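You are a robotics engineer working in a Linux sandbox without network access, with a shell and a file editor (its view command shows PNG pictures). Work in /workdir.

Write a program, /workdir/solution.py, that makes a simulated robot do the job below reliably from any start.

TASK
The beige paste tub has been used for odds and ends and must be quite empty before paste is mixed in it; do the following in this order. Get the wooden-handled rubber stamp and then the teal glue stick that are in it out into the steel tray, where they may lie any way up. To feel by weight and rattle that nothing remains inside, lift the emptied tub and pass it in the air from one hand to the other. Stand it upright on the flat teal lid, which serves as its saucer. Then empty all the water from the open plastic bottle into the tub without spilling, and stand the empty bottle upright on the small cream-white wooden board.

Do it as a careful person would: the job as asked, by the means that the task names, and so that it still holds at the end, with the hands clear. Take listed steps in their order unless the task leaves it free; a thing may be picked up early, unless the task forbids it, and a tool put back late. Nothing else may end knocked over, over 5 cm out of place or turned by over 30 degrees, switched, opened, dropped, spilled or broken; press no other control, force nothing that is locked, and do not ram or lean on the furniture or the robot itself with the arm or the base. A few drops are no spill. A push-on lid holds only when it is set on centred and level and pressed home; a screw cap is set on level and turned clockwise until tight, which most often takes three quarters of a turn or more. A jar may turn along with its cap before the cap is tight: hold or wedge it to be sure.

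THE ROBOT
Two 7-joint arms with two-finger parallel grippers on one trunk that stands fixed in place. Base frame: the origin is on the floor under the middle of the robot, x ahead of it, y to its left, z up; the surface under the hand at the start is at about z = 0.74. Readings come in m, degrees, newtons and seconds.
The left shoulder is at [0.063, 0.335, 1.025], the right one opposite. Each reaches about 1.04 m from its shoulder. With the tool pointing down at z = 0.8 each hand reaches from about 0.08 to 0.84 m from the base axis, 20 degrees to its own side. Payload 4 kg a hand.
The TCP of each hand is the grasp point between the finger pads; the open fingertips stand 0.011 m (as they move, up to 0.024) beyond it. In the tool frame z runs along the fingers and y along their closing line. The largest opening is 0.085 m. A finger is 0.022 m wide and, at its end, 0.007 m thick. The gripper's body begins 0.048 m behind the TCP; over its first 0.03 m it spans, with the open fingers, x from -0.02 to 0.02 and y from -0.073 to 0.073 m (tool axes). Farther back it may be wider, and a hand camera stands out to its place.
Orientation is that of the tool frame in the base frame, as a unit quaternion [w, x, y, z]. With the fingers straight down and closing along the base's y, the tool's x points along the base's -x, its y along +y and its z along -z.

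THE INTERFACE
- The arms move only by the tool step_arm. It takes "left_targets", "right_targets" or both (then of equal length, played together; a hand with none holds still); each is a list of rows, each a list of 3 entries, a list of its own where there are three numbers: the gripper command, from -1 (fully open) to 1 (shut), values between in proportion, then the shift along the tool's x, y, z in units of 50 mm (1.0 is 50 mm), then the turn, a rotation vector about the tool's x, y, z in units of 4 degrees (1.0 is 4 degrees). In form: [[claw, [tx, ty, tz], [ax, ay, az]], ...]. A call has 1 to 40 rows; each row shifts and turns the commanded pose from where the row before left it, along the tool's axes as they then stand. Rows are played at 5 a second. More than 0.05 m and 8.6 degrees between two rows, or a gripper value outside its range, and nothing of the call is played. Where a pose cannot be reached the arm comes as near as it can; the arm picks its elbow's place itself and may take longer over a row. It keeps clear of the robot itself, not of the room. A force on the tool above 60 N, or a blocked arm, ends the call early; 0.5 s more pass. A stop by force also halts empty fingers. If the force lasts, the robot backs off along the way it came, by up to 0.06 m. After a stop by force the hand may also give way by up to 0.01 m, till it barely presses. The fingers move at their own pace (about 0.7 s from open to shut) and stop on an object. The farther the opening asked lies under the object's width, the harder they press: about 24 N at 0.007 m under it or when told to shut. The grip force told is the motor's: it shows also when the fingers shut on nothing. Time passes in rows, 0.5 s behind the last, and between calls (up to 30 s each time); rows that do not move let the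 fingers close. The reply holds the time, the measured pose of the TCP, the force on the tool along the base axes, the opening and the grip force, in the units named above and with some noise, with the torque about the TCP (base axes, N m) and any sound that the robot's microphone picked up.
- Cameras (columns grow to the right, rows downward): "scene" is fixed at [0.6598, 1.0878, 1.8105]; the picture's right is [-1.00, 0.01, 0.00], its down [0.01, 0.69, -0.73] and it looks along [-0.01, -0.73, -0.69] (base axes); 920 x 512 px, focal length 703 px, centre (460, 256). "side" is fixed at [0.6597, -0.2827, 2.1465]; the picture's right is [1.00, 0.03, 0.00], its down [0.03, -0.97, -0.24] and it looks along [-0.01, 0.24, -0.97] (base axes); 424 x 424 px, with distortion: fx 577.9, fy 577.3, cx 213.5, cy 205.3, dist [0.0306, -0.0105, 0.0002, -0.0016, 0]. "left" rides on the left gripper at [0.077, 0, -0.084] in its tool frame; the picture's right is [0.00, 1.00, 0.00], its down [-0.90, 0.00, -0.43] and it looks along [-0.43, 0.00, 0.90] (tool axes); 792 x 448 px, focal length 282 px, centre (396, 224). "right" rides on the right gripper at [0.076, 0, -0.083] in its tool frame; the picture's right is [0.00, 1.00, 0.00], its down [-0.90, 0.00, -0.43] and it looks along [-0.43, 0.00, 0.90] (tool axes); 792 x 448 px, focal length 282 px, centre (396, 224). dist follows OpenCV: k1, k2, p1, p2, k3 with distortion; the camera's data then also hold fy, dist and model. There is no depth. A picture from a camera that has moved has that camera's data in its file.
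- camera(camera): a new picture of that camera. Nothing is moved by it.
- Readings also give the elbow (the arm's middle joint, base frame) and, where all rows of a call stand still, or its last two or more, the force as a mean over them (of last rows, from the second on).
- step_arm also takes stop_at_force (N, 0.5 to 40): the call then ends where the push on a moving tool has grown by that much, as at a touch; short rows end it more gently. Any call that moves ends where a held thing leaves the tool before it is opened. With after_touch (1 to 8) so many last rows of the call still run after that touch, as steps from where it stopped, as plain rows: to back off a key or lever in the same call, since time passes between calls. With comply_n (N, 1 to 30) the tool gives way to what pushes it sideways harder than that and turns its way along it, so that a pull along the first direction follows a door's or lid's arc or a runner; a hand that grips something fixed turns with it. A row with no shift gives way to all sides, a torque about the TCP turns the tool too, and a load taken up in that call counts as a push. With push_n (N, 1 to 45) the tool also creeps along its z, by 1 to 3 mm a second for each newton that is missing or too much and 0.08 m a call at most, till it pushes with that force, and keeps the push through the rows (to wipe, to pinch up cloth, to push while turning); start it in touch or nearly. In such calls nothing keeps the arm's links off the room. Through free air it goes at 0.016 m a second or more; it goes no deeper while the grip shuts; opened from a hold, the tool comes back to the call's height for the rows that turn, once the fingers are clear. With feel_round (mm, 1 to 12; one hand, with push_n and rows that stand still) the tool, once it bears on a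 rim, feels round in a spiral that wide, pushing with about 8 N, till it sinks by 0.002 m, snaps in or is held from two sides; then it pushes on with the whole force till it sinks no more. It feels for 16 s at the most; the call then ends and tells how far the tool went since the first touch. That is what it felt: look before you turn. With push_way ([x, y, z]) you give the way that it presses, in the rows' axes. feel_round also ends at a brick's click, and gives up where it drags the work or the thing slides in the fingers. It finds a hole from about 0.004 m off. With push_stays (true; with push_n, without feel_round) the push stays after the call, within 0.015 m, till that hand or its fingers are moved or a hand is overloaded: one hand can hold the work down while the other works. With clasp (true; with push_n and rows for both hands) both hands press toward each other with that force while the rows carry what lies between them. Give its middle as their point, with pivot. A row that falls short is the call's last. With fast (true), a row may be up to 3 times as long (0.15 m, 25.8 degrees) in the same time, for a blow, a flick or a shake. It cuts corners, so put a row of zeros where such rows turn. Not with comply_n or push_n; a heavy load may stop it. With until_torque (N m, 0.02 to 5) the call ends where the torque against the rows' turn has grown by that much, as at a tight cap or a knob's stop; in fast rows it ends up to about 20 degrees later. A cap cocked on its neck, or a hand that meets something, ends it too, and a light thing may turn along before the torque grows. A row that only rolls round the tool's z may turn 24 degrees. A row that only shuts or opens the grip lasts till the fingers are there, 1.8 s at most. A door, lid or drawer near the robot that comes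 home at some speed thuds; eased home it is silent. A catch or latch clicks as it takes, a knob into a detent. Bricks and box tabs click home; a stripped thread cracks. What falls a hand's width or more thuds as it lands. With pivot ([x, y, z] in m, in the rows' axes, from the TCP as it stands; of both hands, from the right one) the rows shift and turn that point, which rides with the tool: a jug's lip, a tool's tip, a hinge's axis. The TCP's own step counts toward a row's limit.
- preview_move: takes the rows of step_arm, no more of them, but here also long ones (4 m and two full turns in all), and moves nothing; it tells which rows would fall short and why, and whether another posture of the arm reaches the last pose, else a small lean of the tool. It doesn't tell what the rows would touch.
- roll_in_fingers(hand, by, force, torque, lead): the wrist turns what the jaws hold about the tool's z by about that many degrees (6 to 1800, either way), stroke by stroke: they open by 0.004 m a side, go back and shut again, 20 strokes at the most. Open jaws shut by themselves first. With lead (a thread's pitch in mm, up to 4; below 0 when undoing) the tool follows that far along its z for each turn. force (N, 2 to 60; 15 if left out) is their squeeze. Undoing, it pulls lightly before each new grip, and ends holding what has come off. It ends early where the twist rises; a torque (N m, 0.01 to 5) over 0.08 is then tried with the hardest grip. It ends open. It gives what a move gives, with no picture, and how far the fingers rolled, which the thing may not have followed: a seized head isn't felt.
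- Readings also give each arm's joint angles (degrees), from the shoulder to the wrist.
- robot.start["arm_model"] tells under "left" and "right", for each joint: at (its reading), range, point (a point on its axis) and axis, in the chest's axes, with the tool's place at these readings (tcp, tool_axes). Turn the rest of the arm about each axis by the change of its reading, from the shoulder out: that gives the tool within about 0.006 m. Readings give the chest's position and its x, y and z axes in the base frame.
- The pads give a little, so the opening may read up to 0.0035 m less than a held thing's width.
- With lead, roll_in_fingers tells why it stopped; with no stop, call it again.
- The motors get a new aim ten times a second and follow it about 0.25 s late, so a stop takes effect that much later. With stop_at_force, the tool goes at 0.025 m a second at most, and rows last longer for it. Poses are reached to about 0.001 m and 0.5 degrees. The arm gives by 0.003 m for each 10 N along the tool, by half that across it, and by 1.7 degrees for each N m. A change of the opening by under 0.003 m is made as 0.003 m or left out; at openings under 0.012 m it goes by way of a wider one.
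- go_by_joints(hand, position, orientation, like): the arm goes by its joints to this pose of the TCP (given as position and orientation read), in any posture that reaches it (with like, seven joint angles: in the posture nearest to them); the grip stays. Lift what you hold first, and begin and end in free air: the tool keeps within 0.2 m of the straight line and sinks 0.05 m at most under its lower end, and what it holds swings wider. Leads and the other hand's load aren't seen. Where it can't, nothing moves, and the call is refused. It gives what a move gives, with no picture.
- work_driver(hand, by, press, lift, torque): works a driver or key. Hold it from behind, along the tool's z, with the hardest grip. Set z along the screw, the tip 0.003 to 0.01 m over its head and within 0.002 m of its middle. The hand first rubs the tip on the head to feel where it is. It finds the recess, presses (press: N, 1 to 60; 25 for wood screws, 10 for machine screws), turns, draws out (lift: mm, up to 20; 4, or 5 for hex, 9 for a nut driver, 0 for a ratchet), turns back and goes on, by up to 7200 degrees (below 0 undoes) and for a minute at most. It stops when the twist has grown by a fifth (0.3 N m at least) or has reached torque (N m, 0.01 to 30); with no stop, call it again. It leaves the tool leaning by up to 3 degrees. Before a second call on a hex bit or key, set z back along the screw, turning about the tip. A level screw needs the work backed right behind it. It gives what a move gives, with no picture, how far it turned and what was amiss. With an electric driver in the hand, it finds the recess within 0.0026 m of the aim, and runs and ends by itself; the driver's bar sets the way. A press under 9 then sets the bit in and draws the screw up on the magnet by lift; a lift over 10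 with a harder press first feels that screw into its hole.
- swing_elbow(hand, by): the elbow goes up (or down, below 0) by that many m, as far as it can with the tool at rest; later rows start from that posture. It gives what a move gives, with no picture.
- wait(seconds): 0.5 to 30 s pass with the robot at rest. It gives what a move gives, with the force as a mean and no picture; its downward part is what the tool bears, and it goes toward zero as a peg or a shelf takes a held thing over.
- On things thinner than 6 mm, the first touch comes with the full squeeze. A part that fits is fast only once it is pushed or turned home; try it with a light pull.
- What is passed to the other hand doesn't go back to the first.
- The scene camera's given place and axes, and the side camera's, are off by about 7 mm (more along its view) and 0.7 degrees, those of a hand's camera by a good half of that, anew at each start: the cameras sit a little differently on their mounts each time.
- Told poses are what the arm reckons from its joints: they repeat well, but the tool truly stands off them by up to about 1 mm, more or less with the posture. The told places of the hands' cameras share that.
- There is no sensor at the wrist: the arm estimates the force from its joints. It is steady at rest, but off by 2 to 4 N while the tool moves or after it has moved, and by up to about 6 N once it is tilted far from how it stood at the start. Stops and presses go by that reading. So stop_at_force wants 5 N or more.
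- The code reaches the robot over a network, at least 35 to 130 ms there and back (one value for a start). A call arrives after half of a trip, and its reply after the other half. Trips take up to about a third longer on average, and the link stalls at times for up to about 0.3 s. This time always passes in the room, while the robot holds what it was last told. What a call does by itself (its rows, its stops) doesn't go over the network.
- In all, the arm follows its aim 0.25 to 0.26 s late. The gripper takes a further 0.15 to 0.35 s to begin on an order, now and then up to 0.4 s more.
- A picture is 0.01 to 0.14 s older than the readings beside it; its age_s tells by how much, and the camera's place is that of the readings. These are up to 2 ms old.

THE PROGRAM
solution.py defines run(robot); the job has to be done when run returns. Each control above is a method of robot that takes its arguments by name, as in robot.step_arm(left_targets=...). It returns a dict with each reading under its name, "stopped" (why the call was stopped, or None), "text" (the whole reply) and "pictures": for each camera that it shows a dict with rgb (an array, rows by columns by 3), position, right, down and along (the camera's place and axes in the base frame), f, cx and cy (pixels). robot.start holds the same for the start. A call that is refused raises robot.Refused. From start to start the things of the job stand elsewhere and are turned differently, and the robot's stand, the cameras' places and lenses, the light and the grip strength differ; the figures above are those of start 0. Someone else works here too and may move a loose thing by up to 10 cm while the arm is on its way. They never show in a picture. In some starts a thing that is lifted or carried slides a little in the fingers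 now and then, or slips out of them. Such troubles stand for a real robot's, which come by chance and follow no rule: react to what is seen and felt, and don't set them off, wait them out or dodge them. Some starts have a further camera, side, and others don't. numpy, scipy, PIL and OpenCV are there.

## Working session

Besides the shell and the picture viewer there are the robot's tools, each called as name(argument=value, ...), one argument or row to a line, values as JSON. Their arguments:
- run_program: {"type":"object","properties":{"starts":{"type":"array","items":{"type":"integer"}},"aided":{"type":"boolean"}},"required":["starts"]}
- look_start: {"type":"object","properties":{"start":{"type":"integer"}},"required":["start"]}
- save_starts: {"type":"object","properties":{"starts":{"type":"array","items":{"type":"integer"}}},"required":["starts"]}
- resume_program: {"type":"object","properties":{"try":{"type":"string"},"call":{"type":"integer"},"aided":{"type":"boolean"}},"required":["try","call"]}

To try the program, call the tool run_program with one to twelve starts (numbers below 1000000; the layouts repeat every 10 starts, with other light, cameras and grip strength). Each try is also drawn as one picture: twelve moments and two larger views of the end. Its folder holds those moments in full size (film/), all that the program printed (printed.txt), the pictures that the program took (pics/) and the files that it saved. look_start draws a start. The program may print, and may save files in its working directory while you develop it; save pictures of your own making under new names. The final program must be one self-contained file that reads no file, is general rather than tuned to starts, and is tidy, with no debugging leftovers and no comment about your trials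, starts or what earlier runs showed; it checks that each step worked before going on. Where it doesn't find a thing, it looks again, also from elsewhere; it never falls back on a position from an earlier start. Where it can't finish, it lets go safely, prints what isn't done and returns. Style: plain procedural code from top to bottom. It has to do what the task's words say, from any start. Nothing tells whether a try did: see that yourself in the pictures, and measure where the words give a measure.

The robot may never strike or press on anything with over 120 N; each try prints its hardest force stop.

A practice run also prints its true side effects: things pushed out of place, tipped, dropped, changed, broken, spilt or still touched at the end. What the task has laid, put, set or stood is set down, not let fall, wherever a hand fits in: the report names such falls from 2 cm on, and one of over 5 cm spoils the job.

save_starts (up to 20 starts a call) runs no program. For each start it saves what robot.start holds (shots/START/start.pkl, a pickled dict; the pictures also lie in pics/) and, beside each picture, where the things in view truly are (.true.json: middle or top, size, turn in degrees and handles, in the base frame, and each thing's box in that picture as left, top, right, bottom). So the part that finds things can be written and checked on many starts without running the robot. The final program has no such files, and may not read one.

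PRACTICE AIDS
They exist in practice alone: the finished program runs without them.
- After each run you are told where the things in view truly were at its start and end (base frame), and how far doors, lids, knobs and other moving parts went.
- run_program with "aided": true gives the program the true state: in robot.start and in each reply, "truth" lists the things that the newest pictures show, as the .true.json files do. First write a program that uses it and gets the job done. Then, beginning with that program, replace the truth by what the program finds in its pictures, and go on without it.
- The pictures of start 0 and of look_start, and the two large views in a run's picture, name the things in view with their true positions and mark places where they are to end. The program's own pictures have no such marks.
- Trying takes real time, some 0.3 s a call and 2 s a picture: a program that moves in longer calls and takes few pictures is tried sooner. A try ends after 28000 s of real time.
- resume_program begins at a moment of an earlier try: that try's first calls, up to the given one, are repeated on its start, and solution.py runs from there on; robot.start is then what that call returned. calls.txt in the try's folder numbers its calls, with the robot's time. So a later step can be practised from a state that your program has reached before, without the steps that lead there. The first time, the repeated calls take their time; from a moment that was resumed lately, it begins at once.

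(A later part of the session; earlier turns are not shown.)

```bash
cd /workdir && ls && cat mk.sh && wc -l src/*.py && cat src/g_job.py
```

```text
__pycache__
an1.py
an2.py
an3.py
an4.py
an5.py
base.py
cal008.pkl
dev.py
dump.py
e1.py
e10.py
e11.py
e12.py
e13.py
e14.py
e15.py
e16.py
e2.py
e3.py
e4.py
e5.py
e6.py
e7.py
e8.py
e9.py
ed.py
ex1.py
ex2.py
ex3.py
ex4.py
ex5.py
ex5b.py
ex6.py
ex6b.py
ex7.py
h.py
hh.py
hook.py
lg.sh
m.py
mk.sh
mont.py
o0.txt
o1.txt
pics
res.py
runs
s0.txt
s1.txt
shots
sim.py
sm.sh
solution.py
src
src_014
src_old
start0
summ.py
t1.py
t10.py
t11.py
t12.py
t13.py
t14.py
t15.py
t16.py
t17.py
t2.py
t3.py
t4.py
t5.py
t6.py
t7.py
t8.py
t9.py
u1.py
u10.py
u11.py
u12.py
u2.py
u3.py
u4.py
u5.py
u6.py
u7.py
u8.py
u9.py
v
w1.py
w2.py
w3.py
w4.py
w5.py
w6.py
w7.py
w8.py
w9.py
x1.py
x2.py
y1.py
y10.py
y2.py
y3.py
y4.py
y5.py
y6.py
y7.py
y8.py
y9.py
z1.py
z2.py
#!/bin/bash
# mk.sh [dev [hook.py]]
cd /workdir; cat src/[a-g]_*.py > solution.py
if [ "$1" = dev ]; then cat src/log.py $2 >> solution.py; fi
python3 -c "import ast;ast.parse(open('/workdir/solution.py').read())" && wc -l solution.py
  273 src/a_kin.py
  109 src/b_move.py
  212 src/c_plan.py
   73 src/d_see.py
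   54 src/d_zcal.py
   33 src/dbg.py
  291 src/e_fit.py
  223 src/f_find.py
  496 src/g_job.py
   68 src/log.py
 1832 total


# ---------------------------------------------------------------- taking and setting down

def close_in(names, routes_to, arrive):
    """Arrive near the last of these things and look again, anew if it has been moved. Returns the route's index."""
    for _ in range(4):
        before = middle_of(names[-1], where(names[-1]))
        index = arrive(routes_to())
        spot(*names)
        if np.linalg.norm(middle_of(names[-1], where(names[-1])) - before) < 0.015:
            return index
    raise Trouble(f"the {names[-1]} does not stay where it is seen")


def take(hand, name, route):
    """Follow a route to a thing, shut the fingers on it and check what they feel."""
    opening = state["asked"][hand]
    go(hand, route, 0.012, stop_at_force=15)
    set_opening(hand, 0)
    if not WIDTHS[name][0] < opening_of(hand) < WIDTHS[name][1]:
        set_opening(hand, opening)
        raise Trouble(f"the {hand} hand has missed the {name}")
    if not holder_of(name):
        state["came from"][name] = where(name)[:3, 3]
    state["held"][hand] = name, np.linalg.inv(route[-1]) @ where(name)


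def lift(hand, height):
    """Lift a load, gently at first; from far out, also toward the shoulder, which can then bear more."""
    start = pose_of(hand)
    inward = (state["arm"][hand]["points"][1] - start[:3, 3]) * [1, 1, 0]
    way = height * UP + unit(inward) * np.clip(np.linalg.norm(inward) - 0.87, 0, 0.6 * height)
    go(hand, shifted(start, way * 0.01 / height), 0.003)
    go(hand, shifted(start, way), 0.012)


def release(hand):
    del state["held"][hand]
    set_opening(hand, min(FULL_OPENING, opening_of(hand) + 0.025))


def resting(hand, foot, spin=0):
    """The tool pose at which a hand's load rests on this spot: upright, unless it is small and lies."""
    name, grip = state["held"][hand]
    thing = state["things"][name]
    lying = name in HEADS and tilt_of(thing) > 45
    rotation = turn(UP, spin) @ swing(thing[:3, 2], thing[:3, 2] * [1, 1, 0] if lying else UP) @ thing[:3, :3]
    return frame(rotation, foot + lying * (0.015 * UP - 0.04 * rotation[:, 2])) @ np.linalg.inv(grip)


def routes_down(hand, feet):
    """Routes that end with the load just over one of these spots, turned this way and that."""
    goals = np.array([resting(hand, foot, spin) for foot in feet for spin in SPINS])
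    return np.stack([shifted(goals, 0.08 * UP), shifted(goals, 0.015 * UP)], 1)


def hover(hand, foot, height):
    """Hold a load ready at some height over a spot, if that takes no great turn of the hand."""
    goal = shifted(resting(hand, foot), height * UP)
    if angle_between(goal[:3, :3].T, pose_of(hand)[:3, :3].T).max() > 20:
        raise Trouble(f"the {load_of(hand)} hangs askew in the {hand} hand")
    go(hand, goal, 0.012, 3)


def set_down(hand, base, spots, liking):
    """Set a hand's load on the best of some spots, given in the frame of the thing that is to bear it."""
    name, other = load_of(hand), OTHER[hand]
    for _ in range(4):
        park(other)
        feet = place(where(base), spots)
        routes = routes_down(hand, feet)
        lengthwise = np.abs((routes[:, -1] @ state["held"][hand][1])[:, :3, 2] @ where(base)[:3, 0])
        best = approach(hand, routes, np.repeat(liking, len(SPINS)) - 3 * lengthwise,
                        surroundings(hand), f"the {base}") // len(SPINS)
        if name in SLIDES:
            points = feet[best] + SHAPES[name][:, :3] + 0.015 * UP
            watch(other, points, pose_of(hand)[:3, 1], [name], resting(hand, feet[best]))
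        views = spot(base)
        foot = place(where(base), spots[best])
        if np.linalg.norm(foot - feet[best]) < 0.02:
            break
    else:
        raise Trouble(f"the {base} does not stay where it is seen")
    if name in SLIDES:
        confirm_hold(hand, views)
        hover(hand, foot, 0.02)
        confirm_hold(hand, spot(base))
        foot = place(where(base), spots[best])
    hover(hand, foot, 0.014 if name in SLIDES else 0.025)
    touch_down(hand, resting(hand, foot))
    if name in SLIDES:
        confirm_hold(hand, look_all())
        if tilt_of(where(name)) > 7 or np.linalg.norm(where(name)[:3, 3] - foot) > 0.012:
            lift(hand, 0.03)
            raise Trouble(f"the {name} does not stand true on the {base}")
    release(hand)
    withdraw(hand)


def let_go(hand):
    """Set a load back where it came from, or where the tub first stood, or else straight down as it hangs.

    Both hands reach the tub's first place, so that is the first choice for the emptied bottle."""
    name = load_of(hand)
    feet = np.array([state["came from"][name], state["first poses"]["tub"][:3, 3]])
    feet[:, 2] = level_at(feet)
    liking = np.repeat([0, 2 if state["poured"] else -2], len(SPINS))
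    try:
        foot = feet[approach(hand, routes_down(hand, feet), liking, surroundings(hand), "a bare spot") // len(SPINS)]
        hover(hand, foot, 0.025)
        goal = resting(hand, foot)
    except NoWay:
        balls = placed_balls(state["things"][name], SHAPES[name])
        goal = shifted(pose_of(hand), (TABLE - 0.02 - (balls[:, 2] - balls[:, 3]).min()) * UP)
    touch_down(hand, goal)
    release(hand)
    withdraw(hand)


# ---------------------------------------------------------------- emptying the tub

SPINS = range(-180, 180, 15)
FAVOURED = ("right", "left")

# For the small things: how far behind the head the TCP stays, and the opening to come with.
GRIPS = {"stamp": (0.006, 0.046), "glue": (0.016, 0.04)}


def steady_tub(hand):
    """Rest a hand's open fingers on the rim, at both sides, so that the tub stays down."""
    def routes_to():
        rim = place(where("tub"), TUB_HEIGHT * UP)
        forks = [shifted(backed(tool(rim, yaw, 20), 0.011), 0.0105 * UP - 0.018 * heading(yaw)) for yaw in yaws]
        return [[shifted(fork, 0.07 * UP), shifted(fork, 0.012 * UP)] for fork in forks]

    turns = np.array([0, -10, 10, -20, 20] * 2)
    line = middle_of("stamp", where("stamp")) - middle_of("glue", where("glue"))
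    yaws = bearing(line) + turns + np.repeat([90, -90], 5)
    set_opening(hand, FULL_OPENING)
    best = close_in(["tub"], routes_to, lambda routes: approach(
        hand, routes, -0.02 * np.abs(turns), surroundings(hand), "the tub's rim"))
    route = routes_to()[best]
    go(hand, route, 0.015)
    expected = shifted(route[-1], -0.012 * UP)
    touch_down(hand, expected)
    if apart(pose_of(hand), expected) > 0.008:
        raise Trouble(f"the {hand} hand has missed the tub's rim")


def pick_small(hand, name):
    """Take the stamp or the glue stick by its head, however it lies, and lift it."""
    back, opening = GRIPS[name]
    x, y, z = local(where("tub"), middle_of(name, where(name)))
    offsets = [(0, 0, 0)]
    if lies_in(name, "tub") and np.hypot(x, y) > 0.025 and z < TUB_HEIGHT:
        offsets, opening = itertools.product((0, -0.006, 0.006), [0], (0, -0.005, -0.009)), opening - 0.006
    turns = np.array([tool(0, yaw, pitch, roll) @ frame(np.eye(3), offset) for offset in offsets
                      for yaw in range(-180, 180, 10) for pitch in (90, 80, 70, 60) for roll in (0, 180)])
    span = rod([0, -opening / 2, 0.01], [0, opening / 2, 0.01], 0.003)

    def routes_to():
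        head = middle_of(name, where(name))
        grips = raised(backed(shifted(turns, head), back if tilt_of(where(name)) < 45 else 0), level_at(head) + 0.028)
        return np.stack([shifted(grips, 0.12 * UP), grips], 1)

    def arrive(routes):
        askew = np.abs(turns[:, :3, 1] @ where(name)[:3, 2])
        on_wall = tub_gaps(placed_balls(routes[:, -1], span), where("tub")).min(1) < 0
        liking = -0.3 * turns[:, 2, 2] - 3 * askew - 30 * apart(turns, np.eye(4))
        liking -= 10 * strain(hand, turns, place(where("tray"), 0.18 * UP))
        usable = np.flatnonzero(~on_wall)
        return usable[approach(hand, routes[usable], liking[usable], surroundings(hand, skip=[name]), f"the {name}")]

    set_opening(hand, opening)
    best = close_in(["tub", name] if lies_in(name, "tub") else [name], routes_to, arrive)
    take(hand, name, routes_to()[best])
    lift(hand, 0.12)


def put_in_tray(name, choice):
    hand = holder_of(name) or FAVOURED[choice]
    if not load_of(hand):
        where(name)
        if lies_in(name, "tray"):
            return
        if all(lies_in(small, "tub") for small in HEADS):
            park(hand)
            steady_tub(OTHER[hand])
            pick_small(hand, name)
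            withdraw(OTHER[hand])
        else:
            park(OTHER[hand])
            pick_small(hand, name)
    spots, liking = state["tray spots"]
    for small in HEADS:
        if lies_in(small, "tray"):
            gap = np.linalg.norm((place(where("tray"), spots) - middle_of(small, where(small)))[:, :2], axis=1)
            liking = liking - 40 * np.maximum(0.065 - gap, 0)
    best = np.argsort(-liking)[:8]
    set_down(hand, "tray", spots[best], liking[best])
    spot("tray", name)
    if not lies_in(name, "tray"):
        raise Trouble(f"the {name} has not stayed in the tray")


# ---------------------------------------------------------------- passing the tub

# Places midway between the shoulders, as x and z, at which the tub may be offered.
PASSING = ((0.55, 0.87), (0.45, 0.87), (0.52, 0.98))


def pinches(leans):
    """Tool poses, in the tub's frame, that pinch its wall from above, leaning along the rim."""
    poses = []
    for angle, lean, side in itertools.product(SPINS, np.radians(leans), (1, -1)):
        out = heading(angle)
        wall, along = unit(out * (TUB_RIM - TUB_FOOT) + UP * TUB_HEIGHT), np.cross(UP, out)
        y, z = side * np.cross(along, wall), -wall * np.cos(lean) - along * np.sin(lean)
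        poses.append(frame(np.column_stack([np.cross(y, z), y, z]), out * TUB_RIM + UP * TUB_HEIGHT))
    return backed(np.array(poses), fingertip(0) - 0.022)


def pick_tub(hand):
    def routes_to():
        grips = where("tub") @ pinches([-30, 30])
        return np.stack([shifted(grips, 0.1 * UP), backed(grips, 0.04), grips], 1)

    park(OTHER[hand])
    set_opening(hand, 0.03)
    best = close_in(["tub"], routes_to, lambda routes: approach(
        hand, routes, np.zeros(len(routes)), surroundings(hand, pinch=True), "the tub"))
    take(hand, "tub", routes_to()[best])
    lift(hand, 0.06)


def pass_tub(choice):
    if state["taker"]:
        return
    giver = holder_of("tub") or FAVOURED[choice]
    taker = OTHER[giver]
    if not load_of(giver):
        pick_tub(giver)
    park(taker)
    offers = np.array([resting(giver, np.array([x, 0, z]), spin) for x, z in PASSING for spin in SPINS])
    liking = offers[:, 1, 2] * (1 if giver == "right" else -1) - 0.2 * np.repeat(range(len(PASSING)), len(SPINS))
    approach(giver, offers[:, None], liking, surroundings(giver), "the other hand")
    confirm_hold(giver, look_all())
    set_opening(taker, 0.03)
    grips = pinches([-40, -30, -20, 20, 30, 40])
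    routes = np.stack([backed(where("tub") @ grips, 0.08), where("tub") @ grips], 1)
    best = approach(taker, routes, np.zeros(len(routes)), surroundings(taker, pinch=True), "the tub")
    confirm_hold(giver, look_all())
    grip = where("tub") @ grips[best]
    take(taker, "tub", [backed(grip, 0.05), grip])
    release(giver)
    state["taker"] = taker
    withdraw(giver)


def stand_tub():
    if not tub_on_lid():
        if not holder_of("tub"):
            pick_tub(state["taker"])
        set_down(state["taker"], "lid", np.array([[0, 0, LID_HEIGHT]]), [0])
        spot("lid", "tub")
    if not tub_on_lid():
        raise Trouble("the tub does not stand in the middle of the lid")


def tub_on_lid():
    return stands("tub") and apart(where("tub"), shifted(where("lid"), LID_HEIGHT * UP)) < 0.011


# ---------------------------------------------------------------- pouring

BOTTLE_GRIP = 0.115
POURS = list(itertools.product(range(-180, 180, 15), (10, 20), (1, -1)))
BOARD_SPOTS = np.array([[x, 0, BOARD_HEIGHT] for x in (0, -0.03, 0.03, -0.055, 0.055, -0.08, 0.08)])
BOARD_LIKING = -400 * BOARD_SPOTS[:, 0] ** 2


def lip_height(tilt, lead):
    """How high over the rim the bottle's lip must be for its body to clear the tub and the table."""
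    sin, cos = np.sin(np.radians(tilt)), np.cos(np.radians(tilt))
    down = np.linspace(0, BOTTLE_HEIGHT, 72)
    out = np.interp(down, [0, 0.023, 0.073], [MOUTH_RADIUS, 0.017, BOTTLE_RADIUS]) - MOUTH_RADIUS
    back, drop = down * sin - out * cos + lead, down * cos + out * sin
    return max(0.016, drop[back < TUB_RIM + 0.012].max() + 0.012, drop.max() - 0.05)


def pour_route(grip, pour, tilts):
    """Tool poses that hold the bottle at these tilts, its lip low over the middle of the tub.

    A pour is the heading and the slope of the axis that the bottle rolls about, and the sense of the roll."""
    yaw, slope, sense = pour
    upright = swing(grip[:3, 2], UP)
    upright = turn(UP, yaw - bearing(upright[:, 2])) @ upright
    axis, steep = tool(0, yaw, slope)[:3, 2], np.sin(np.radians(slope)) ** 2
    poses = []
    for tilt in tilts:
        roll = np.degrees(np.arccos((np.cos(np.radians(tilt)) - steep) / (1 - steep)))
        rotation = turn(axis, sense * roll) @ upright
        along, lead = rotation @ grip[:3, 2], np.interp(tilt, [95, 125], [0.014, 0.004])
        lip = place(where("tub"), TUB_HEIGHT * UP) - lead * unit(along * [1, 1, 0]) + lip_height(tilt, lead) * UP
        mouth = lip - MOUTH_RADIUS * unit(along * along[2] - UP)
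        poses.append(frame(rotation, mouth - rotation @ place(grip, BOTTLE_HEIGHT * UP)))
    return np.array(poses)


def pour_routes(grip):
    return np.array([pour_route(grip, pour, [15, 35, 55, 70, 85, 100, 115, 135]) for pour in POURS])


def bottle_routes():
    """Routes to the bottle's body, from over its top. If it lies, the tool may slope otherwise, or be turned over."""
    lying = tilt_of(where("bottle")) > 45
    styles = list(itertools.product((10, 20, 30), (0, 180))) if lying else [(20, 0)]
    grips = np.array([tool(BOTTLE_GRIP * UP, yaw, pitch, roll) for pitch, roll in styles for yaw in SPINS])
    level = unit(grips[:, :3, 2] * [1, 1, 0])
    offsets = ((0.1, 0 if lying else 0.135), (0.09, 0 if lying else 0.03), (0.05, 0), (0, 0))
    return where("bottle") @ np.stack([shifted(grips, up * UP - back * level) for back, up in offsets], 1)


def bottle_ways(hand, routes):
    """Ways to the bottle, scored also by how well the hand can go on to pour and to the board."""
    over_board = np.array([[frame(turn(UP, yaw), foot + height * UP) for height in (0.08, 0.015)]
                           for foot in place(where("board"), BOARD_SPOTS) for yaw in SPINS])
    ways = []
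    for score, index, lead, end in ways_to(hand, routes, surroundings(hand, FULL_OPENING, ["bottle"]))[:12]:
        grip = np.linalg.inv(routes[index, -1]) @ where("bottle")
        around = surroundings(hand, 2 * BOTTLE_RADIUS, load=("bottle", grip))
        onward = [(over_board @ np.linalg.inv(grip), np.repeat(BOARD_LIKING, len(SPINS)), -3)]
        if not state["poured"]:
            onward = [(*onward[0][:2], -0.3), (pour_routes(grip), 0, -3)]
            score -= 1500 * max(lever(hand, end) - 0.64, 0) ** 2
        lifted = shifted(routes[index, -1], 0.1 * UP)
        for later, liking, worst in onward:
            whole = np.concatenate([np.tile(lifted, (len(later), 1, 1, 1)), later], 1)
            margin = follow(hand, np.tile(end, (len(whole), 1)), whole, around)[0]
            score += np.max(margin + liking, where=margin > 0, initial=worst)
        ways.append((score, index, lead, end))
    return sorted(ways, key=lambda way: -way[0])


def pick_bottle(choice):
    """Lift the bottle, by first choice with the hand that can best do the rest. Returns the hand."""
    def arrive(routes):
        best, before = enter(hand, bottle_ways(hand, routes), "the bottle"), where("bottle")
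        spot("bottle")
        if apart(where("bottle"), before) < 0.015:
            go(hand, bottle_routes()[best, 1], 0.02)
        return best

    park_empty_hands()
    promise = [max([-9] + [way[0] for way in bottle_ways(hand, bottle_routes())]) for hand in HANDS]
    hand = HANDS[np.argsort(promise)[1 - choice * (min(promise) > 0)]]
    set_opening(hand, FULL_OPENING)
    best = close_in(["bottle"], bottle_routes, arrive)
    take(hand, "bottle", bottle_routes()[best, 1:])
    lift(hand, 0.08 if tilt_of(where("bottle")) < 45 else 0.15)
    return hand


def pour_out(choice):
    def arrive(routes):
        park(OTHER[hand])
        best = approach(hand, routes, np.zeros(len(routes)), surroundings(hand), "the tub")
        points = place(where("tub"), TUB_HEIGHT * UP + TUB_RIM * SPHERE)
        watch(OTHER[hand], points, pose_of(hand)[:3, 2], ["tub"], routes[best])
        return best

    if state["poured"]:
        return
    hand = holder_of("bottle")
    if hand and (by_the_neck(hand) or not tub_on_lid()):
        let_go(hand)
        park(hand)
        spot("bottle")
    if not state["wet"]:
        stand_tub()
    hand = holder_of("bottle") or pick_bottle(choice)
    pour = POURS[close_in(["lid", "tub"], lambda: pour_routes(state["held"][hand][1]), arrive)]
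    if not tub_on_lid():
        raise Trouble("the tub does not stand on the lid")
    confirm_hold(hand, look_all())
    state["wet"] = True
    try:
        for tilts in (range(15, 51, 5), range(50, 76), range(75, 101), range(100, 136, 2)):
            go(hand, pour_route(state["held"][hand][1], pour, tilts), 0.012, 5.5)
            check_hold(hand, look_all())
        go(hand, pour_route(state["held"][hand][1], pour, [135]), 0.012, 5.5)
        call("wait", seconds=5)
        state["poured"] = tilt_of(where("bottle")) > 125
    finally:
        if load_of(hand):
            tilts = np.linspace(min(tilt_of(where("bottle")), 130), 15, 24)
            go(hand, pour_route(state["held"][hand][1], pour, tilts), 0.03, 6)
    if not state["poured"]:
        raise Trouble("the bottle has not been tipped far enough")


def stand_bottle(choice):
    """Stand the bottle on the board. A hand that does not reach its middle sets the bottle down for the other."""
    hand = holder_of("bottle")
    if hand:
        park(OTHER[hand])
        if not ways_to(hand, routes_down(hand, place(where("board"), BOARD_SPOTS[:3])), surroundings(hand)):
            let_go(hand)
            spot("bottle")
    if not bottle_on_board():
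        set_down(holder_of("bottle") or pick_bottle(choice), "board", BOARD_SPOTS, BOARD_LIKING)
        spot("board", "bottle")
    if not bottle_on_board():
        raise Trouble("the bottle does not stand on the board")


def bottle_on_board():
    offset = np.abs(local(where("board"), where("bottle")[:3, 3]))
    return stands("bottle") and (offset[:2] < np.array(BOARD_SIZE) / 2 - BOTTLE_RADIUS).all()


# ---------------------------------------------------------------- the job

def regroup(afresh):
    """After a mishap: clear the empty hands, see how a load sits or put it down, and find the things again."""
    for hand in HANDS:
        if not load_of(hand) and pose_of(hand)[2, 3] < SAFE_HEIGHT:
            set_opening(hand, max(state["asked"][hand], 0.025))
            withdraw(hand)
    for hand in list(state["held"]):
        if load_of(hand) in SLIDES:
            go(hand, raised(pose_of(hand), TABLE + (0.25 if by_the_neck(hand) else 0.16)), 0.012)
            watch(OTHER[hand], pose_of(hand)[:3, 3] - 0.08 * UP + 0.04 * SPHERE, pose_of(hand)[:3, 1], [load_of(hand)])
            check_hold(hand, look_all())
    park_empty_hands()
    for hand in list(state["held"]) if afresh else []:
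        let_go(hand)
        park(hand)
    look_for([name for name in THINGS if not holder_of(name)], look_all())


def insist(step):
    """Try a step till it works, with the other choice of hand where one finds no way. Says whether it did."""
    choice, stuck = 0, False
    for attempt in range(8):
        try:
            if attempt:
                regroup(stuck)
            step(choice)
            return True
        except Trouble as trouble:
            print(f"Trying again, as {trouble}.")
            stuck = isinstance(trouble, NoWay)
            choice = 1 - choice if stuck else choice
    return False


def amiss():
    """Look the finished work over, and list what no longer holds."""
    look_for(THINGS, look_all())
    ends = {"keep the stamp in the tray": lies_in("stamp", "tray"),
            "keep the glue stick in the tray": lies_in("glue", "tray"),
            "keep the tub on its lid": tub_on_lid(),
            "keep the bottle on the board": bottle_on_board()}
    return [what for what, holds in ends.items() if not holds]


def run(robot):
    state.clear()
    state.update({"robot": robot, "now": robot.start, "things": {}, "held": {}, "lost": set(), "came from": {},
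                  "taker": None, "wet": False, "poured": False,
                  "table colour": {}, "mount": {camera: np.eye(4) for camera in CAMERAS}})
    load_arm_models(robot.start)
    steps = [("find the things", lambda choice: survey()),
             ("get the stamp into the tray", lambda choice: put_in_tray("stamp", choice)),
             ("get the glue stick into the tray", lambda choice: put_in_tray("glue", choice)),
             ("pass the tub from hand to hand", pass_tub),
             ("stand the tub on its lid", lambda choice: stand_tub()),
             ("pour the water into the tub", pour_out),
             ("stand the bottle on the board", stand_bottle)]
    while steps and insist(steps[0][1]):
        print("Done:", steps.pop(0)[0])
    for hand in list(state["held"]):
        try:
            let_go(hand)
        except Trouble as trouble:
            print(f"In putting its load down, {trouble}.")
    undone = [what for what, _ in steps]
    try:
        park_empty_hands()
        undone = undone or amiss()
    except Trouble as trouble:
        print(f"In clearing the hands and looking the work over, {trouble}.")
    if undone:
        print("Not done:", "; ".join(undone))
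```

```bash
cd /workdir && cat src/a_kin.py src/b_move.py
```

```text
"""Empty the paste tub, pass it from hand to hand onto its lid, fill it and put the bottle away."""
import itertools

import cv2
import numpy as np
from scipy.optimize import least_squares
from scipy.spatial.transform import Rotation

# Sizes of the things, in metres.
TABLE = 0.74
TUB_HEIGHT, TUB_RIM, TUB_FOOT = 0.075, 0.0535, 0.046
LID_RADIUS, LID_HEIGHT = 0.057, 0.013
BOTTLE_RADIUS, BOTTLE_HEIGHT, MOUTH_RADIUS = 0.032, 0.213, 0.013
BOARD_SIZE, BOARD_HEIGHT = (0.26, 0.12), 0.008
TRAY_SIZE, TRAY_HEIGHT, TRAY_FLOOR = (0.275, 0.15), 0.027, 0.004
STAMP_SIZE, KNOB_RADIUS, KNOB_HEIGHT = (0.062, 0.032), 0.016, 0.062
GLUE_RADIUS, GLUE_LENGTH = 0.0125, 0.097
FULL_OPENING = 0.0853

# The openings that the fingers may read while they hold each thing.
WIDTHS = {"stamp": (0.012, 0.038), "glue": (0.018, 0.03), "tub": (0.0025, 0.013), "bottle": (0.018, 0.07)}

HANDS = ("left", "right")
OTHER = {"left": "right", "right": "left"}
UP = np.array([0.0, 0.0, 1.0])

state = {}


class Trouble(Exception):
    """A step could not be done."""


class NoWay(Trouble):
    """A hand finds no way to where it should go."""


# ---------------------------------------------------------------- geometry

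def unit(v):
    v = np.asarray(v, float)
    return v / np.maximum(np.linalg.norm(v, axis=-1, keepdims=True), 1e-12)


def heading(degrees):
    a = np.radians(degrees)
    return np.stack([np.cos(a), np.sin(a), np.zeros_like(a)], -1)


def bearing(v):
    return np.degrees(np.arctan2(v[..., 1], v[..., 0]))


def angle_between(a, b):
    return np.degrees(np.arccos(np.clip(np.sum(unit(a) * unit(b), -1), -1, 1)))


def turn(axis, degrees):
    return Rotation.from_rotvec(unit(axis) * np.radians(degrees)).as_matrix()


def swing(a, b):
    """The smallest turn that takes direction a to direction b."""
    return turn(np.cross(a, b) + [1e-12, 0, 0], angle_between(a, b))


def frame(rotation, position):
    pose = np.eye(4)
    pose[:3, :3], pose[:3, 3] = rotation, position
    return pose


def tool(position, yaw, pitch, roll=0.0):
    """Tool pose pointing toward yaw and pitch degrees below level, the camera on top at no roll."""
    level = np.array([[0, 0, 1.0], [0, -1, 0], [1, 0, 0]])
    return frame(turn(UP, yaw) @ turn([0, 1, 0], pitch) @ level @ turn(UP, roll), position)


def shifted(pose, by):
    pose = np.array(pose)
    pose[..., :3, 3] += by
    return pose


def backed(pose, distance):
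    return shifted(pose, -distance * pose[..., :3, 2])


def raised(pose, height):
    pose = np.array(pose)
    pose[..., 2, 3] = np.maximum(pose[..., 2, 3], height)
    return pose


def place(pose, points):
    return np.asarray(points) @ np.swapaxes(pose[..., :3, :3], -1, -2) + (
        pose[..., :3, 3] if np.ndim(points) == 1 else pose[..., None, :3, 3])


def local(pose, points):
    return (np.asarray(points) - pose[:3, 3]) @ pose[:3, :3]


def between(a, b, step, step_degrees):
    """Evenly spaced poses after a up to b; both may be stacks of poses."""
    a, b = np.broadcast_arrays(a, b)
    spin = Rotation.from_matrix(np.swapaxes(a[..., :3, :3], -1, -2) @ b[..., :3, :3]).as_rotvec()
    shift = b[..., :3, 3] - a[..., :3, 3]
    count = int(np.ceil(max(1e-6, np.linalg.norm(shift, axis=-1).max() / step,
                            np.degrees(np.linalg.norm(spin, axis=-1).max()) / step_degrees)))
    poses = []
    for k in range(1, count + 1):
        pose = shifted(a, shift * k / count)
        pose[..., :3, :3] = a[..., :3, :3] @ Rotation.from_rotvec(spin * k / count).as_matrix()
        poses.append(pose)
    return poses


def through(pose, route, step, step_degrees):
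    """Evenly spaced poses on straight lines from a pose through those of a route."""
    poses = [pose]
    for goal in np.reshape(route, (-1, 4, 4)):
        poses += between(poses[-1], goal, step, step_degrees)
    return np.array(poses[1:])


def apart(a, b):
    return np.linalg.norm(a[..., :3, 3] - b[..., :3, 3], axis=-1)


def tilt_of(pose):
    return angle_between(pose[:3, 2], UP)


# ---------------------------------------------------------------- arm model

def load_arm_models(start):
    chest = frame(np.array(start["chest axes"]).T, start["chest position"])
    state["arm"] = {}
    for hand in HANDS:
        model = start["arm_model"][hand]
        axes = unit(np.array(model["axis"]) @ chest[:3, :3].T)
        state["arm"][hand] = {
            "at": np.array(model["at"]), "range": np.array(model["range"]), "axes": axes,
            "cross": np.array([np.cross(np.eye(3), a) for a in axes]),
            "points": place(chest, np.array(model["point"])),
            "tool": chest @ frame(Rotation.from_matrix(np.array(model["tool_axes"]).T).as_matrix(), model["tcp"])}


def forward(hand, joints):
    """Tool poses, joint points and joint axes for a stack of joint angles."""
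    arm = state["arm"][hand]
    angles = np.radians(joints - arm["at"])[..., None, None]
    turns = np.eye(3) + np.sin(angles) * arm["cross"] + (1 - np.cos(angles)) * (arm["cross"] @ arm["cross"])
    pose = np.tile(np.eye(4), (len(joints), 1, 1))
    link = pose.copy()
    points, axes = np.empty((len(joints), 7, 3)), np.empty((len(joints), 7, 3))
    for k, point in enumerate(arm["points"]):
        points[:, k] = pose[:, :3, :3] @ point + pose[:, :3, 3]
        axes[:, k] = pose[:, :3, :3] @ arm["axes"][k]
        link[:, :3, :3], link[:, :3, 3] = turns[:, k], point - turns[:, k] @ point
        pose = pose @ link
    return pose @ arm["tool"], points, axes


def inverse(hand, goals, joints, rounds):
    """Least-motion joint angles for a stack of tool poses, and by how much each falls short."""
    low, high = state["arm"][hand]["range"].T
    for k in range(rounds + 1):
        pose, points, axes = forward(hand, joints)
        spin = Rotation.from_matrix(goals[..., :3, :3] @ np.swapaxes(pose[:, :3, :3], 1, 2)).as_rotvec()
        error = np.hstack([goals[..., :3, 3] - pose[:, :3, 3], 0.3 * spin])
        miss = np.linalg.norm(error, axis=1)
        if k == rounds or miss.max() < 2e-4:
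            return joints, miss
        error *= np.minimum(1, 0.1 / np.maximum(miss, 1e-9))[:, None]
        jacobian = np.concatenate([np.cross(axes, pose[:, None, :3, 3] - points), 0.3 * axes], 2)
        gram = np.swapaxes(jacobian, 1, 2) @ jacobian + 2e-4 * np.eye(6)
        step = (jacobian @ np.linalg.solve(gram, error[..., None]))[..., 0]
        joints = np.clip(joints + np.degrees(step), low, high)


def seed_postures(hand, goals):
    """Elbow-up postures for each goal: three swings of the elbow, the wrist bent either way."""
    side = 1 if hand == "right" else -1
    shoulder = state["arm"][hand]["points"][1]
    aim = side * bearing(backed(goals, 0.31)[:, :3, 3] - shoulder)
    seeds = []
    for elbow, flip in itertools.product((0, 25, -25), (0, 1)):
        joints = np.tile([0.0, 40, -elbow, 80, 0, 45, 0], (len(goals), 1))
        joints[:, 0] = aim - elbow
        joints = inverse(hand, goals, joints, 40)[0] if not flip else flipped(hand, goals, seeds[-1])
        seeds.append(joints)
    return np.concatenate(seeds), np.tile(np.arange(len(goals)), len(seeds))


def flipped(hand, goals, joints):
    joints = joints.copy()
    joints[:, [4, 6]] = joints[:, [4, 6]] % 360 - 180
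    joints[:, 5] *= -1
    return inverse(hand, goals, joints, 15)[0]


# ---------------------------------------------------------------- clearances

def fingertip(opening):
    """How far the fingertips stand beyond the TCP."""
    return np.sqrt(0.0575 ** 2 - (0.037 - (FULL_OPENING - opening) / 2) ** 2) - 0.033


def hand_balls(opening):
    """The hand as balls (x, y, z, radius) in the tool frame; the first PAD_BALLS are the pads."""
    half, tip = opening / 2, fingertip(opening)
    shut = 0.8 * (1 - opening / FULL_OPENING)
    knuckle = np.array([0.0306 + 0.0317 * np.cos(shut - 0.12), -0.0835 + 0.0317 * np.sin(shut - 0.12)])
    bars = [((half + 0.004, tip - 0.004), (half + 0.004, tip - 0.028), 4, 0.007, 0.0045),
            ((half + 0.008, tip - 0.034), (half + 0.019, tip - 0.046), 2, 0.006, 0.008),
            ((half + 0.0256, tip - 0.051), knuckle, 4, 0.006, 0.008),
            ((half + 0.0075, tip - 0.046), (0.0132, -0.0775), 3, 0.0125, 0.007)]
    balls = [(x, side * y, z, radius) for a, b, count, wide, radius in bars
             for y, z in np.linspace(a, b, count) for side in (-1, 1) for x in (-wide, wide)]
    balls += [(0, -0.018, -0.088, 0.027), (0, 0.018, -0.088, 0.027), (0, 0, -0.115, 0.04), (0, 0, -0.15, 0.042),
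              (0, 0, -0.19, 0.046), (0, 0, -0.235, 0.046), (0, 0, -0.275, 0.048), (0, 0, -0.31, 0.058),
              (0.075, 0, -0.099, 0.025), (0.05, 0, -0.115, 0.018), (-0.038, 0, -0.097, 0.024),
              (0.056, -0.03, -0.14, 0.02), (0.056, 0, -0.14, 0.02), (0.056, 0.03, -0.14, 0.02)]
    return np.array(balls)


PAD_BALLS, FINGER_BALLS = 16, 52


def placed_balls(pose, balls):
    centres = place(pose, balls[:, :3])
    return np.concatenate([centres, np.broadcast_to(balls[:, 3:], centres.shape[:-1] + (1,))], -1)


def link_balls(points):
    """Upper arm and forearm as balls, for a stack of joint points."""
    centres = [points[:, a] + (points[:, b] - points[:, a]) * k
               for a, b, shares in ((1, 3, (0.4, 0.6, 0.8, 1)), (3, 5, (0.2, 0.4, 0.6, 0.8))) for k in shares]
    return np.concatenate([np.stack(centres, 1), np.full((len(points), len(centres), 1), 0.055)], -1)


def rod(a, b, radius):
    """A rod with round ends, as balls."""
    count = int(np.linalg.norm(np.subtract(b, a)) / (0.6 * radius)) + 2
    return np.column_stack([np.linspace(a, b, count), np.full(count, radius)])


def gaps(balls, others):
    """For each ball, the gap to the nearest of the others."""
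    a, b = balls[..., :3], others[..., :3]
    square = (a * a).sum(-1)[..., None] + (b * b).sum(-1)[..., None, :] - 2 * a @ np.swapaxes(b, -1, -2)
    return (np.sqrt(np.maximum(square, 0)) - others[..., None, :, 3]).min(-1) - balls[..., 3]


def tub_gaps(balls, tub):
    """For each ball, the gap to the wall of a tub with this pose (origin under its foot)."""
    points = local(tub, balls[..., :3])
    flat = np.stack([np.hypot(points[..., 0], points[..., 1]) - TUB_FOOT, points[..., 2]], -1)
    wall = np.array([TUB_RIM - TUB_FOOT, TUB_HEIGHT])
    along = np.clip(flat @ wall / (wall @ wall), 0, 1)
    return np.linalg.norm(flat - along[..., None] * wall, axis=-1) - balls[..., 3] - 0.001


def trunk_gaps(balls):
    """For each ball, the gap to the robot's own shelf, mast and arm bases."""
    points = balls[..., :3]
    shelf = np.linalg.norm(np.maximum(np.abs(points - [0.06, 0, 0.845]) - [0.085, 0.45, 0.03], 0), axis=-1)
    mast = np.hypot(points[..., 0] - 0.04, points[..., 1]) - 0.03
    bases = np.linalg.norm([points[..., 0] - 0.06, np.abs(points[..., 1]) - 0.33,
                            np.maximum(points[..., 2] - 1.03, 0)], axis=0) - 0.055
    return np.minimum(np.minimum(shelf, mast), bases) - balls[..., 3]


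# ---------------------------------------------------------------- talking to the robot

FELL_SHORT = "it fell short"


def call(control, **arguments):
    """Use a control, and keep track of the readings and of what the hands hold."""
    try:
        reply = getattr(state["robot"], control)(**arguments)
    except state["robot"].Refused as refusal:
        raise NoWay(f"{control} was refused: {refusal}") from None
    if "left_position" in reply:
        before, state["now"] = state["now"], reply
        for hand, (name, grip) in list(state["held"].items()):
            state["things"][name] = pose_of(hand) @ grip
            if opening_of(hand) < WIDTHS[name][0]:
                del state["held"][hand]
                state["things"][name][2, 3] = TABLE
                raise Trouble(f"the {name} has slipped out of the {hand} hand")
            if opening_of(hand) < before[hand + "_gripper_width"] - 0.008:
                raise Trouble(f"the {name} has slipped in the {hand} hand")
    return reply


def pose_of(hand):
    w, x, y, z = state["now"][hand + "_orientation"]
    return frame(Rotation.from_quat([x, y, z, w]).as_matrix(), state["now"][hand + "_position"])


def joints_of(hand):
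    return np.array(state["now"][hand + "_joint angles"])


def opening_of(hand):
    return state["now"][hand + "_gripper_width"]


def load_of(hand):
    return state["held"].get(hand, [None])[0]


def holder_of(name):
    return next((hand for hand in HANDS if load_of(hand) == name), None)


def by_the_neck(hand):
    return load_of(hand) == "bottle" and opening_of(hand) < 1.6 * BOTTLE_RADIUS


def claw(hand):
    return float(np.clip(1 - 2 * state["asked"][hand] / FULL_OPENING, -1, 1))


def set_opening(hand, opening):
    state["asked"][hand] = opening
    call("step_arm", **{hand + "_targets": [[claw(hand), [0, 0, 0], [0, 0, 0]]]})


def rows_through(hand, poses):
    rows, last = [], pose_of(hand)
    for pose in poses:
        spin = Rotation.from_matrix(last[:3, :3].T @ pose[:3, :3]).as_rotvec(degrees=True)
        rows.append([claw(hand), (local(last, pose[:3, 3]) / 0.05).tolist(), (spin / 4).tolist()])
        last = pose
    return rows


def glide(hand, route, step=0.03, step_degrees=6.0, **options):
    """Go along straight lines through the poses of a route. Returns why the hand stopped early, or None."""
    if load_of(hand):
        call("wait", seconds=0.5)  # A fresh reading shows whether the load is still there.
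    poses = through(pose_of(hand), route, step, step_degrees)
    rows = rows_through(hand, poses)
    for first in range(0, len(rows), 40):
        stopped = call("step_arm", **{hand + "_targets": rows[first:first + 40]}, **options)["stopped"]
        if stopped:
            return stopped
        if apart(pose_of(hand), poses[:first + 40][-1]) > 0.012:
            return FELL_SHORT
    return None


def go(hand, route, step=0.03, step_degrees=6.0, **options):
    stopped = glide(hand, route, step, step_degrees, **options)
    if stopped:
        raise (NoWay if stopped == FELL_SHORT else Trouble)(f"the {hand} hand was stopped: {stopped}")


def go_by_joints(hand, pose, **options):
    x, y, z, w = Rotation.from_matrix(pose[:3, :3]).as_quat()
    reply = call("go_by_joints", hand=hand, position=pose[:3, 3].tolist(), orientation=[w, x, y, z], **options)
    if reply["stopped"]:
        raise Trouble(f"the {hand} hand was stopped: {reply['stopped']}")


def touch_down(hand, expected):
    """Let a hand down gently till it bears on something, about at this pose. An early touch is tried twice."""
    likely = expected[2, 3]
    for _ in range(5):
        if not glide(hand, shifted(expected, -0.015 * UP), 0.002, 1, stop_at_force=5):
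            break
        height = pose_of(hand)[2, 3]
        if height < likely + 0.005 and (likely == expected[2, 3] or height > likely - 0.002):
            return
        likely = max(height, expected[2, 3])
        go(hand, shifted(pose_of(hand), 0.004 * UP))
    raise Trouble(f"the {hand} hand feels nothing under it")
```

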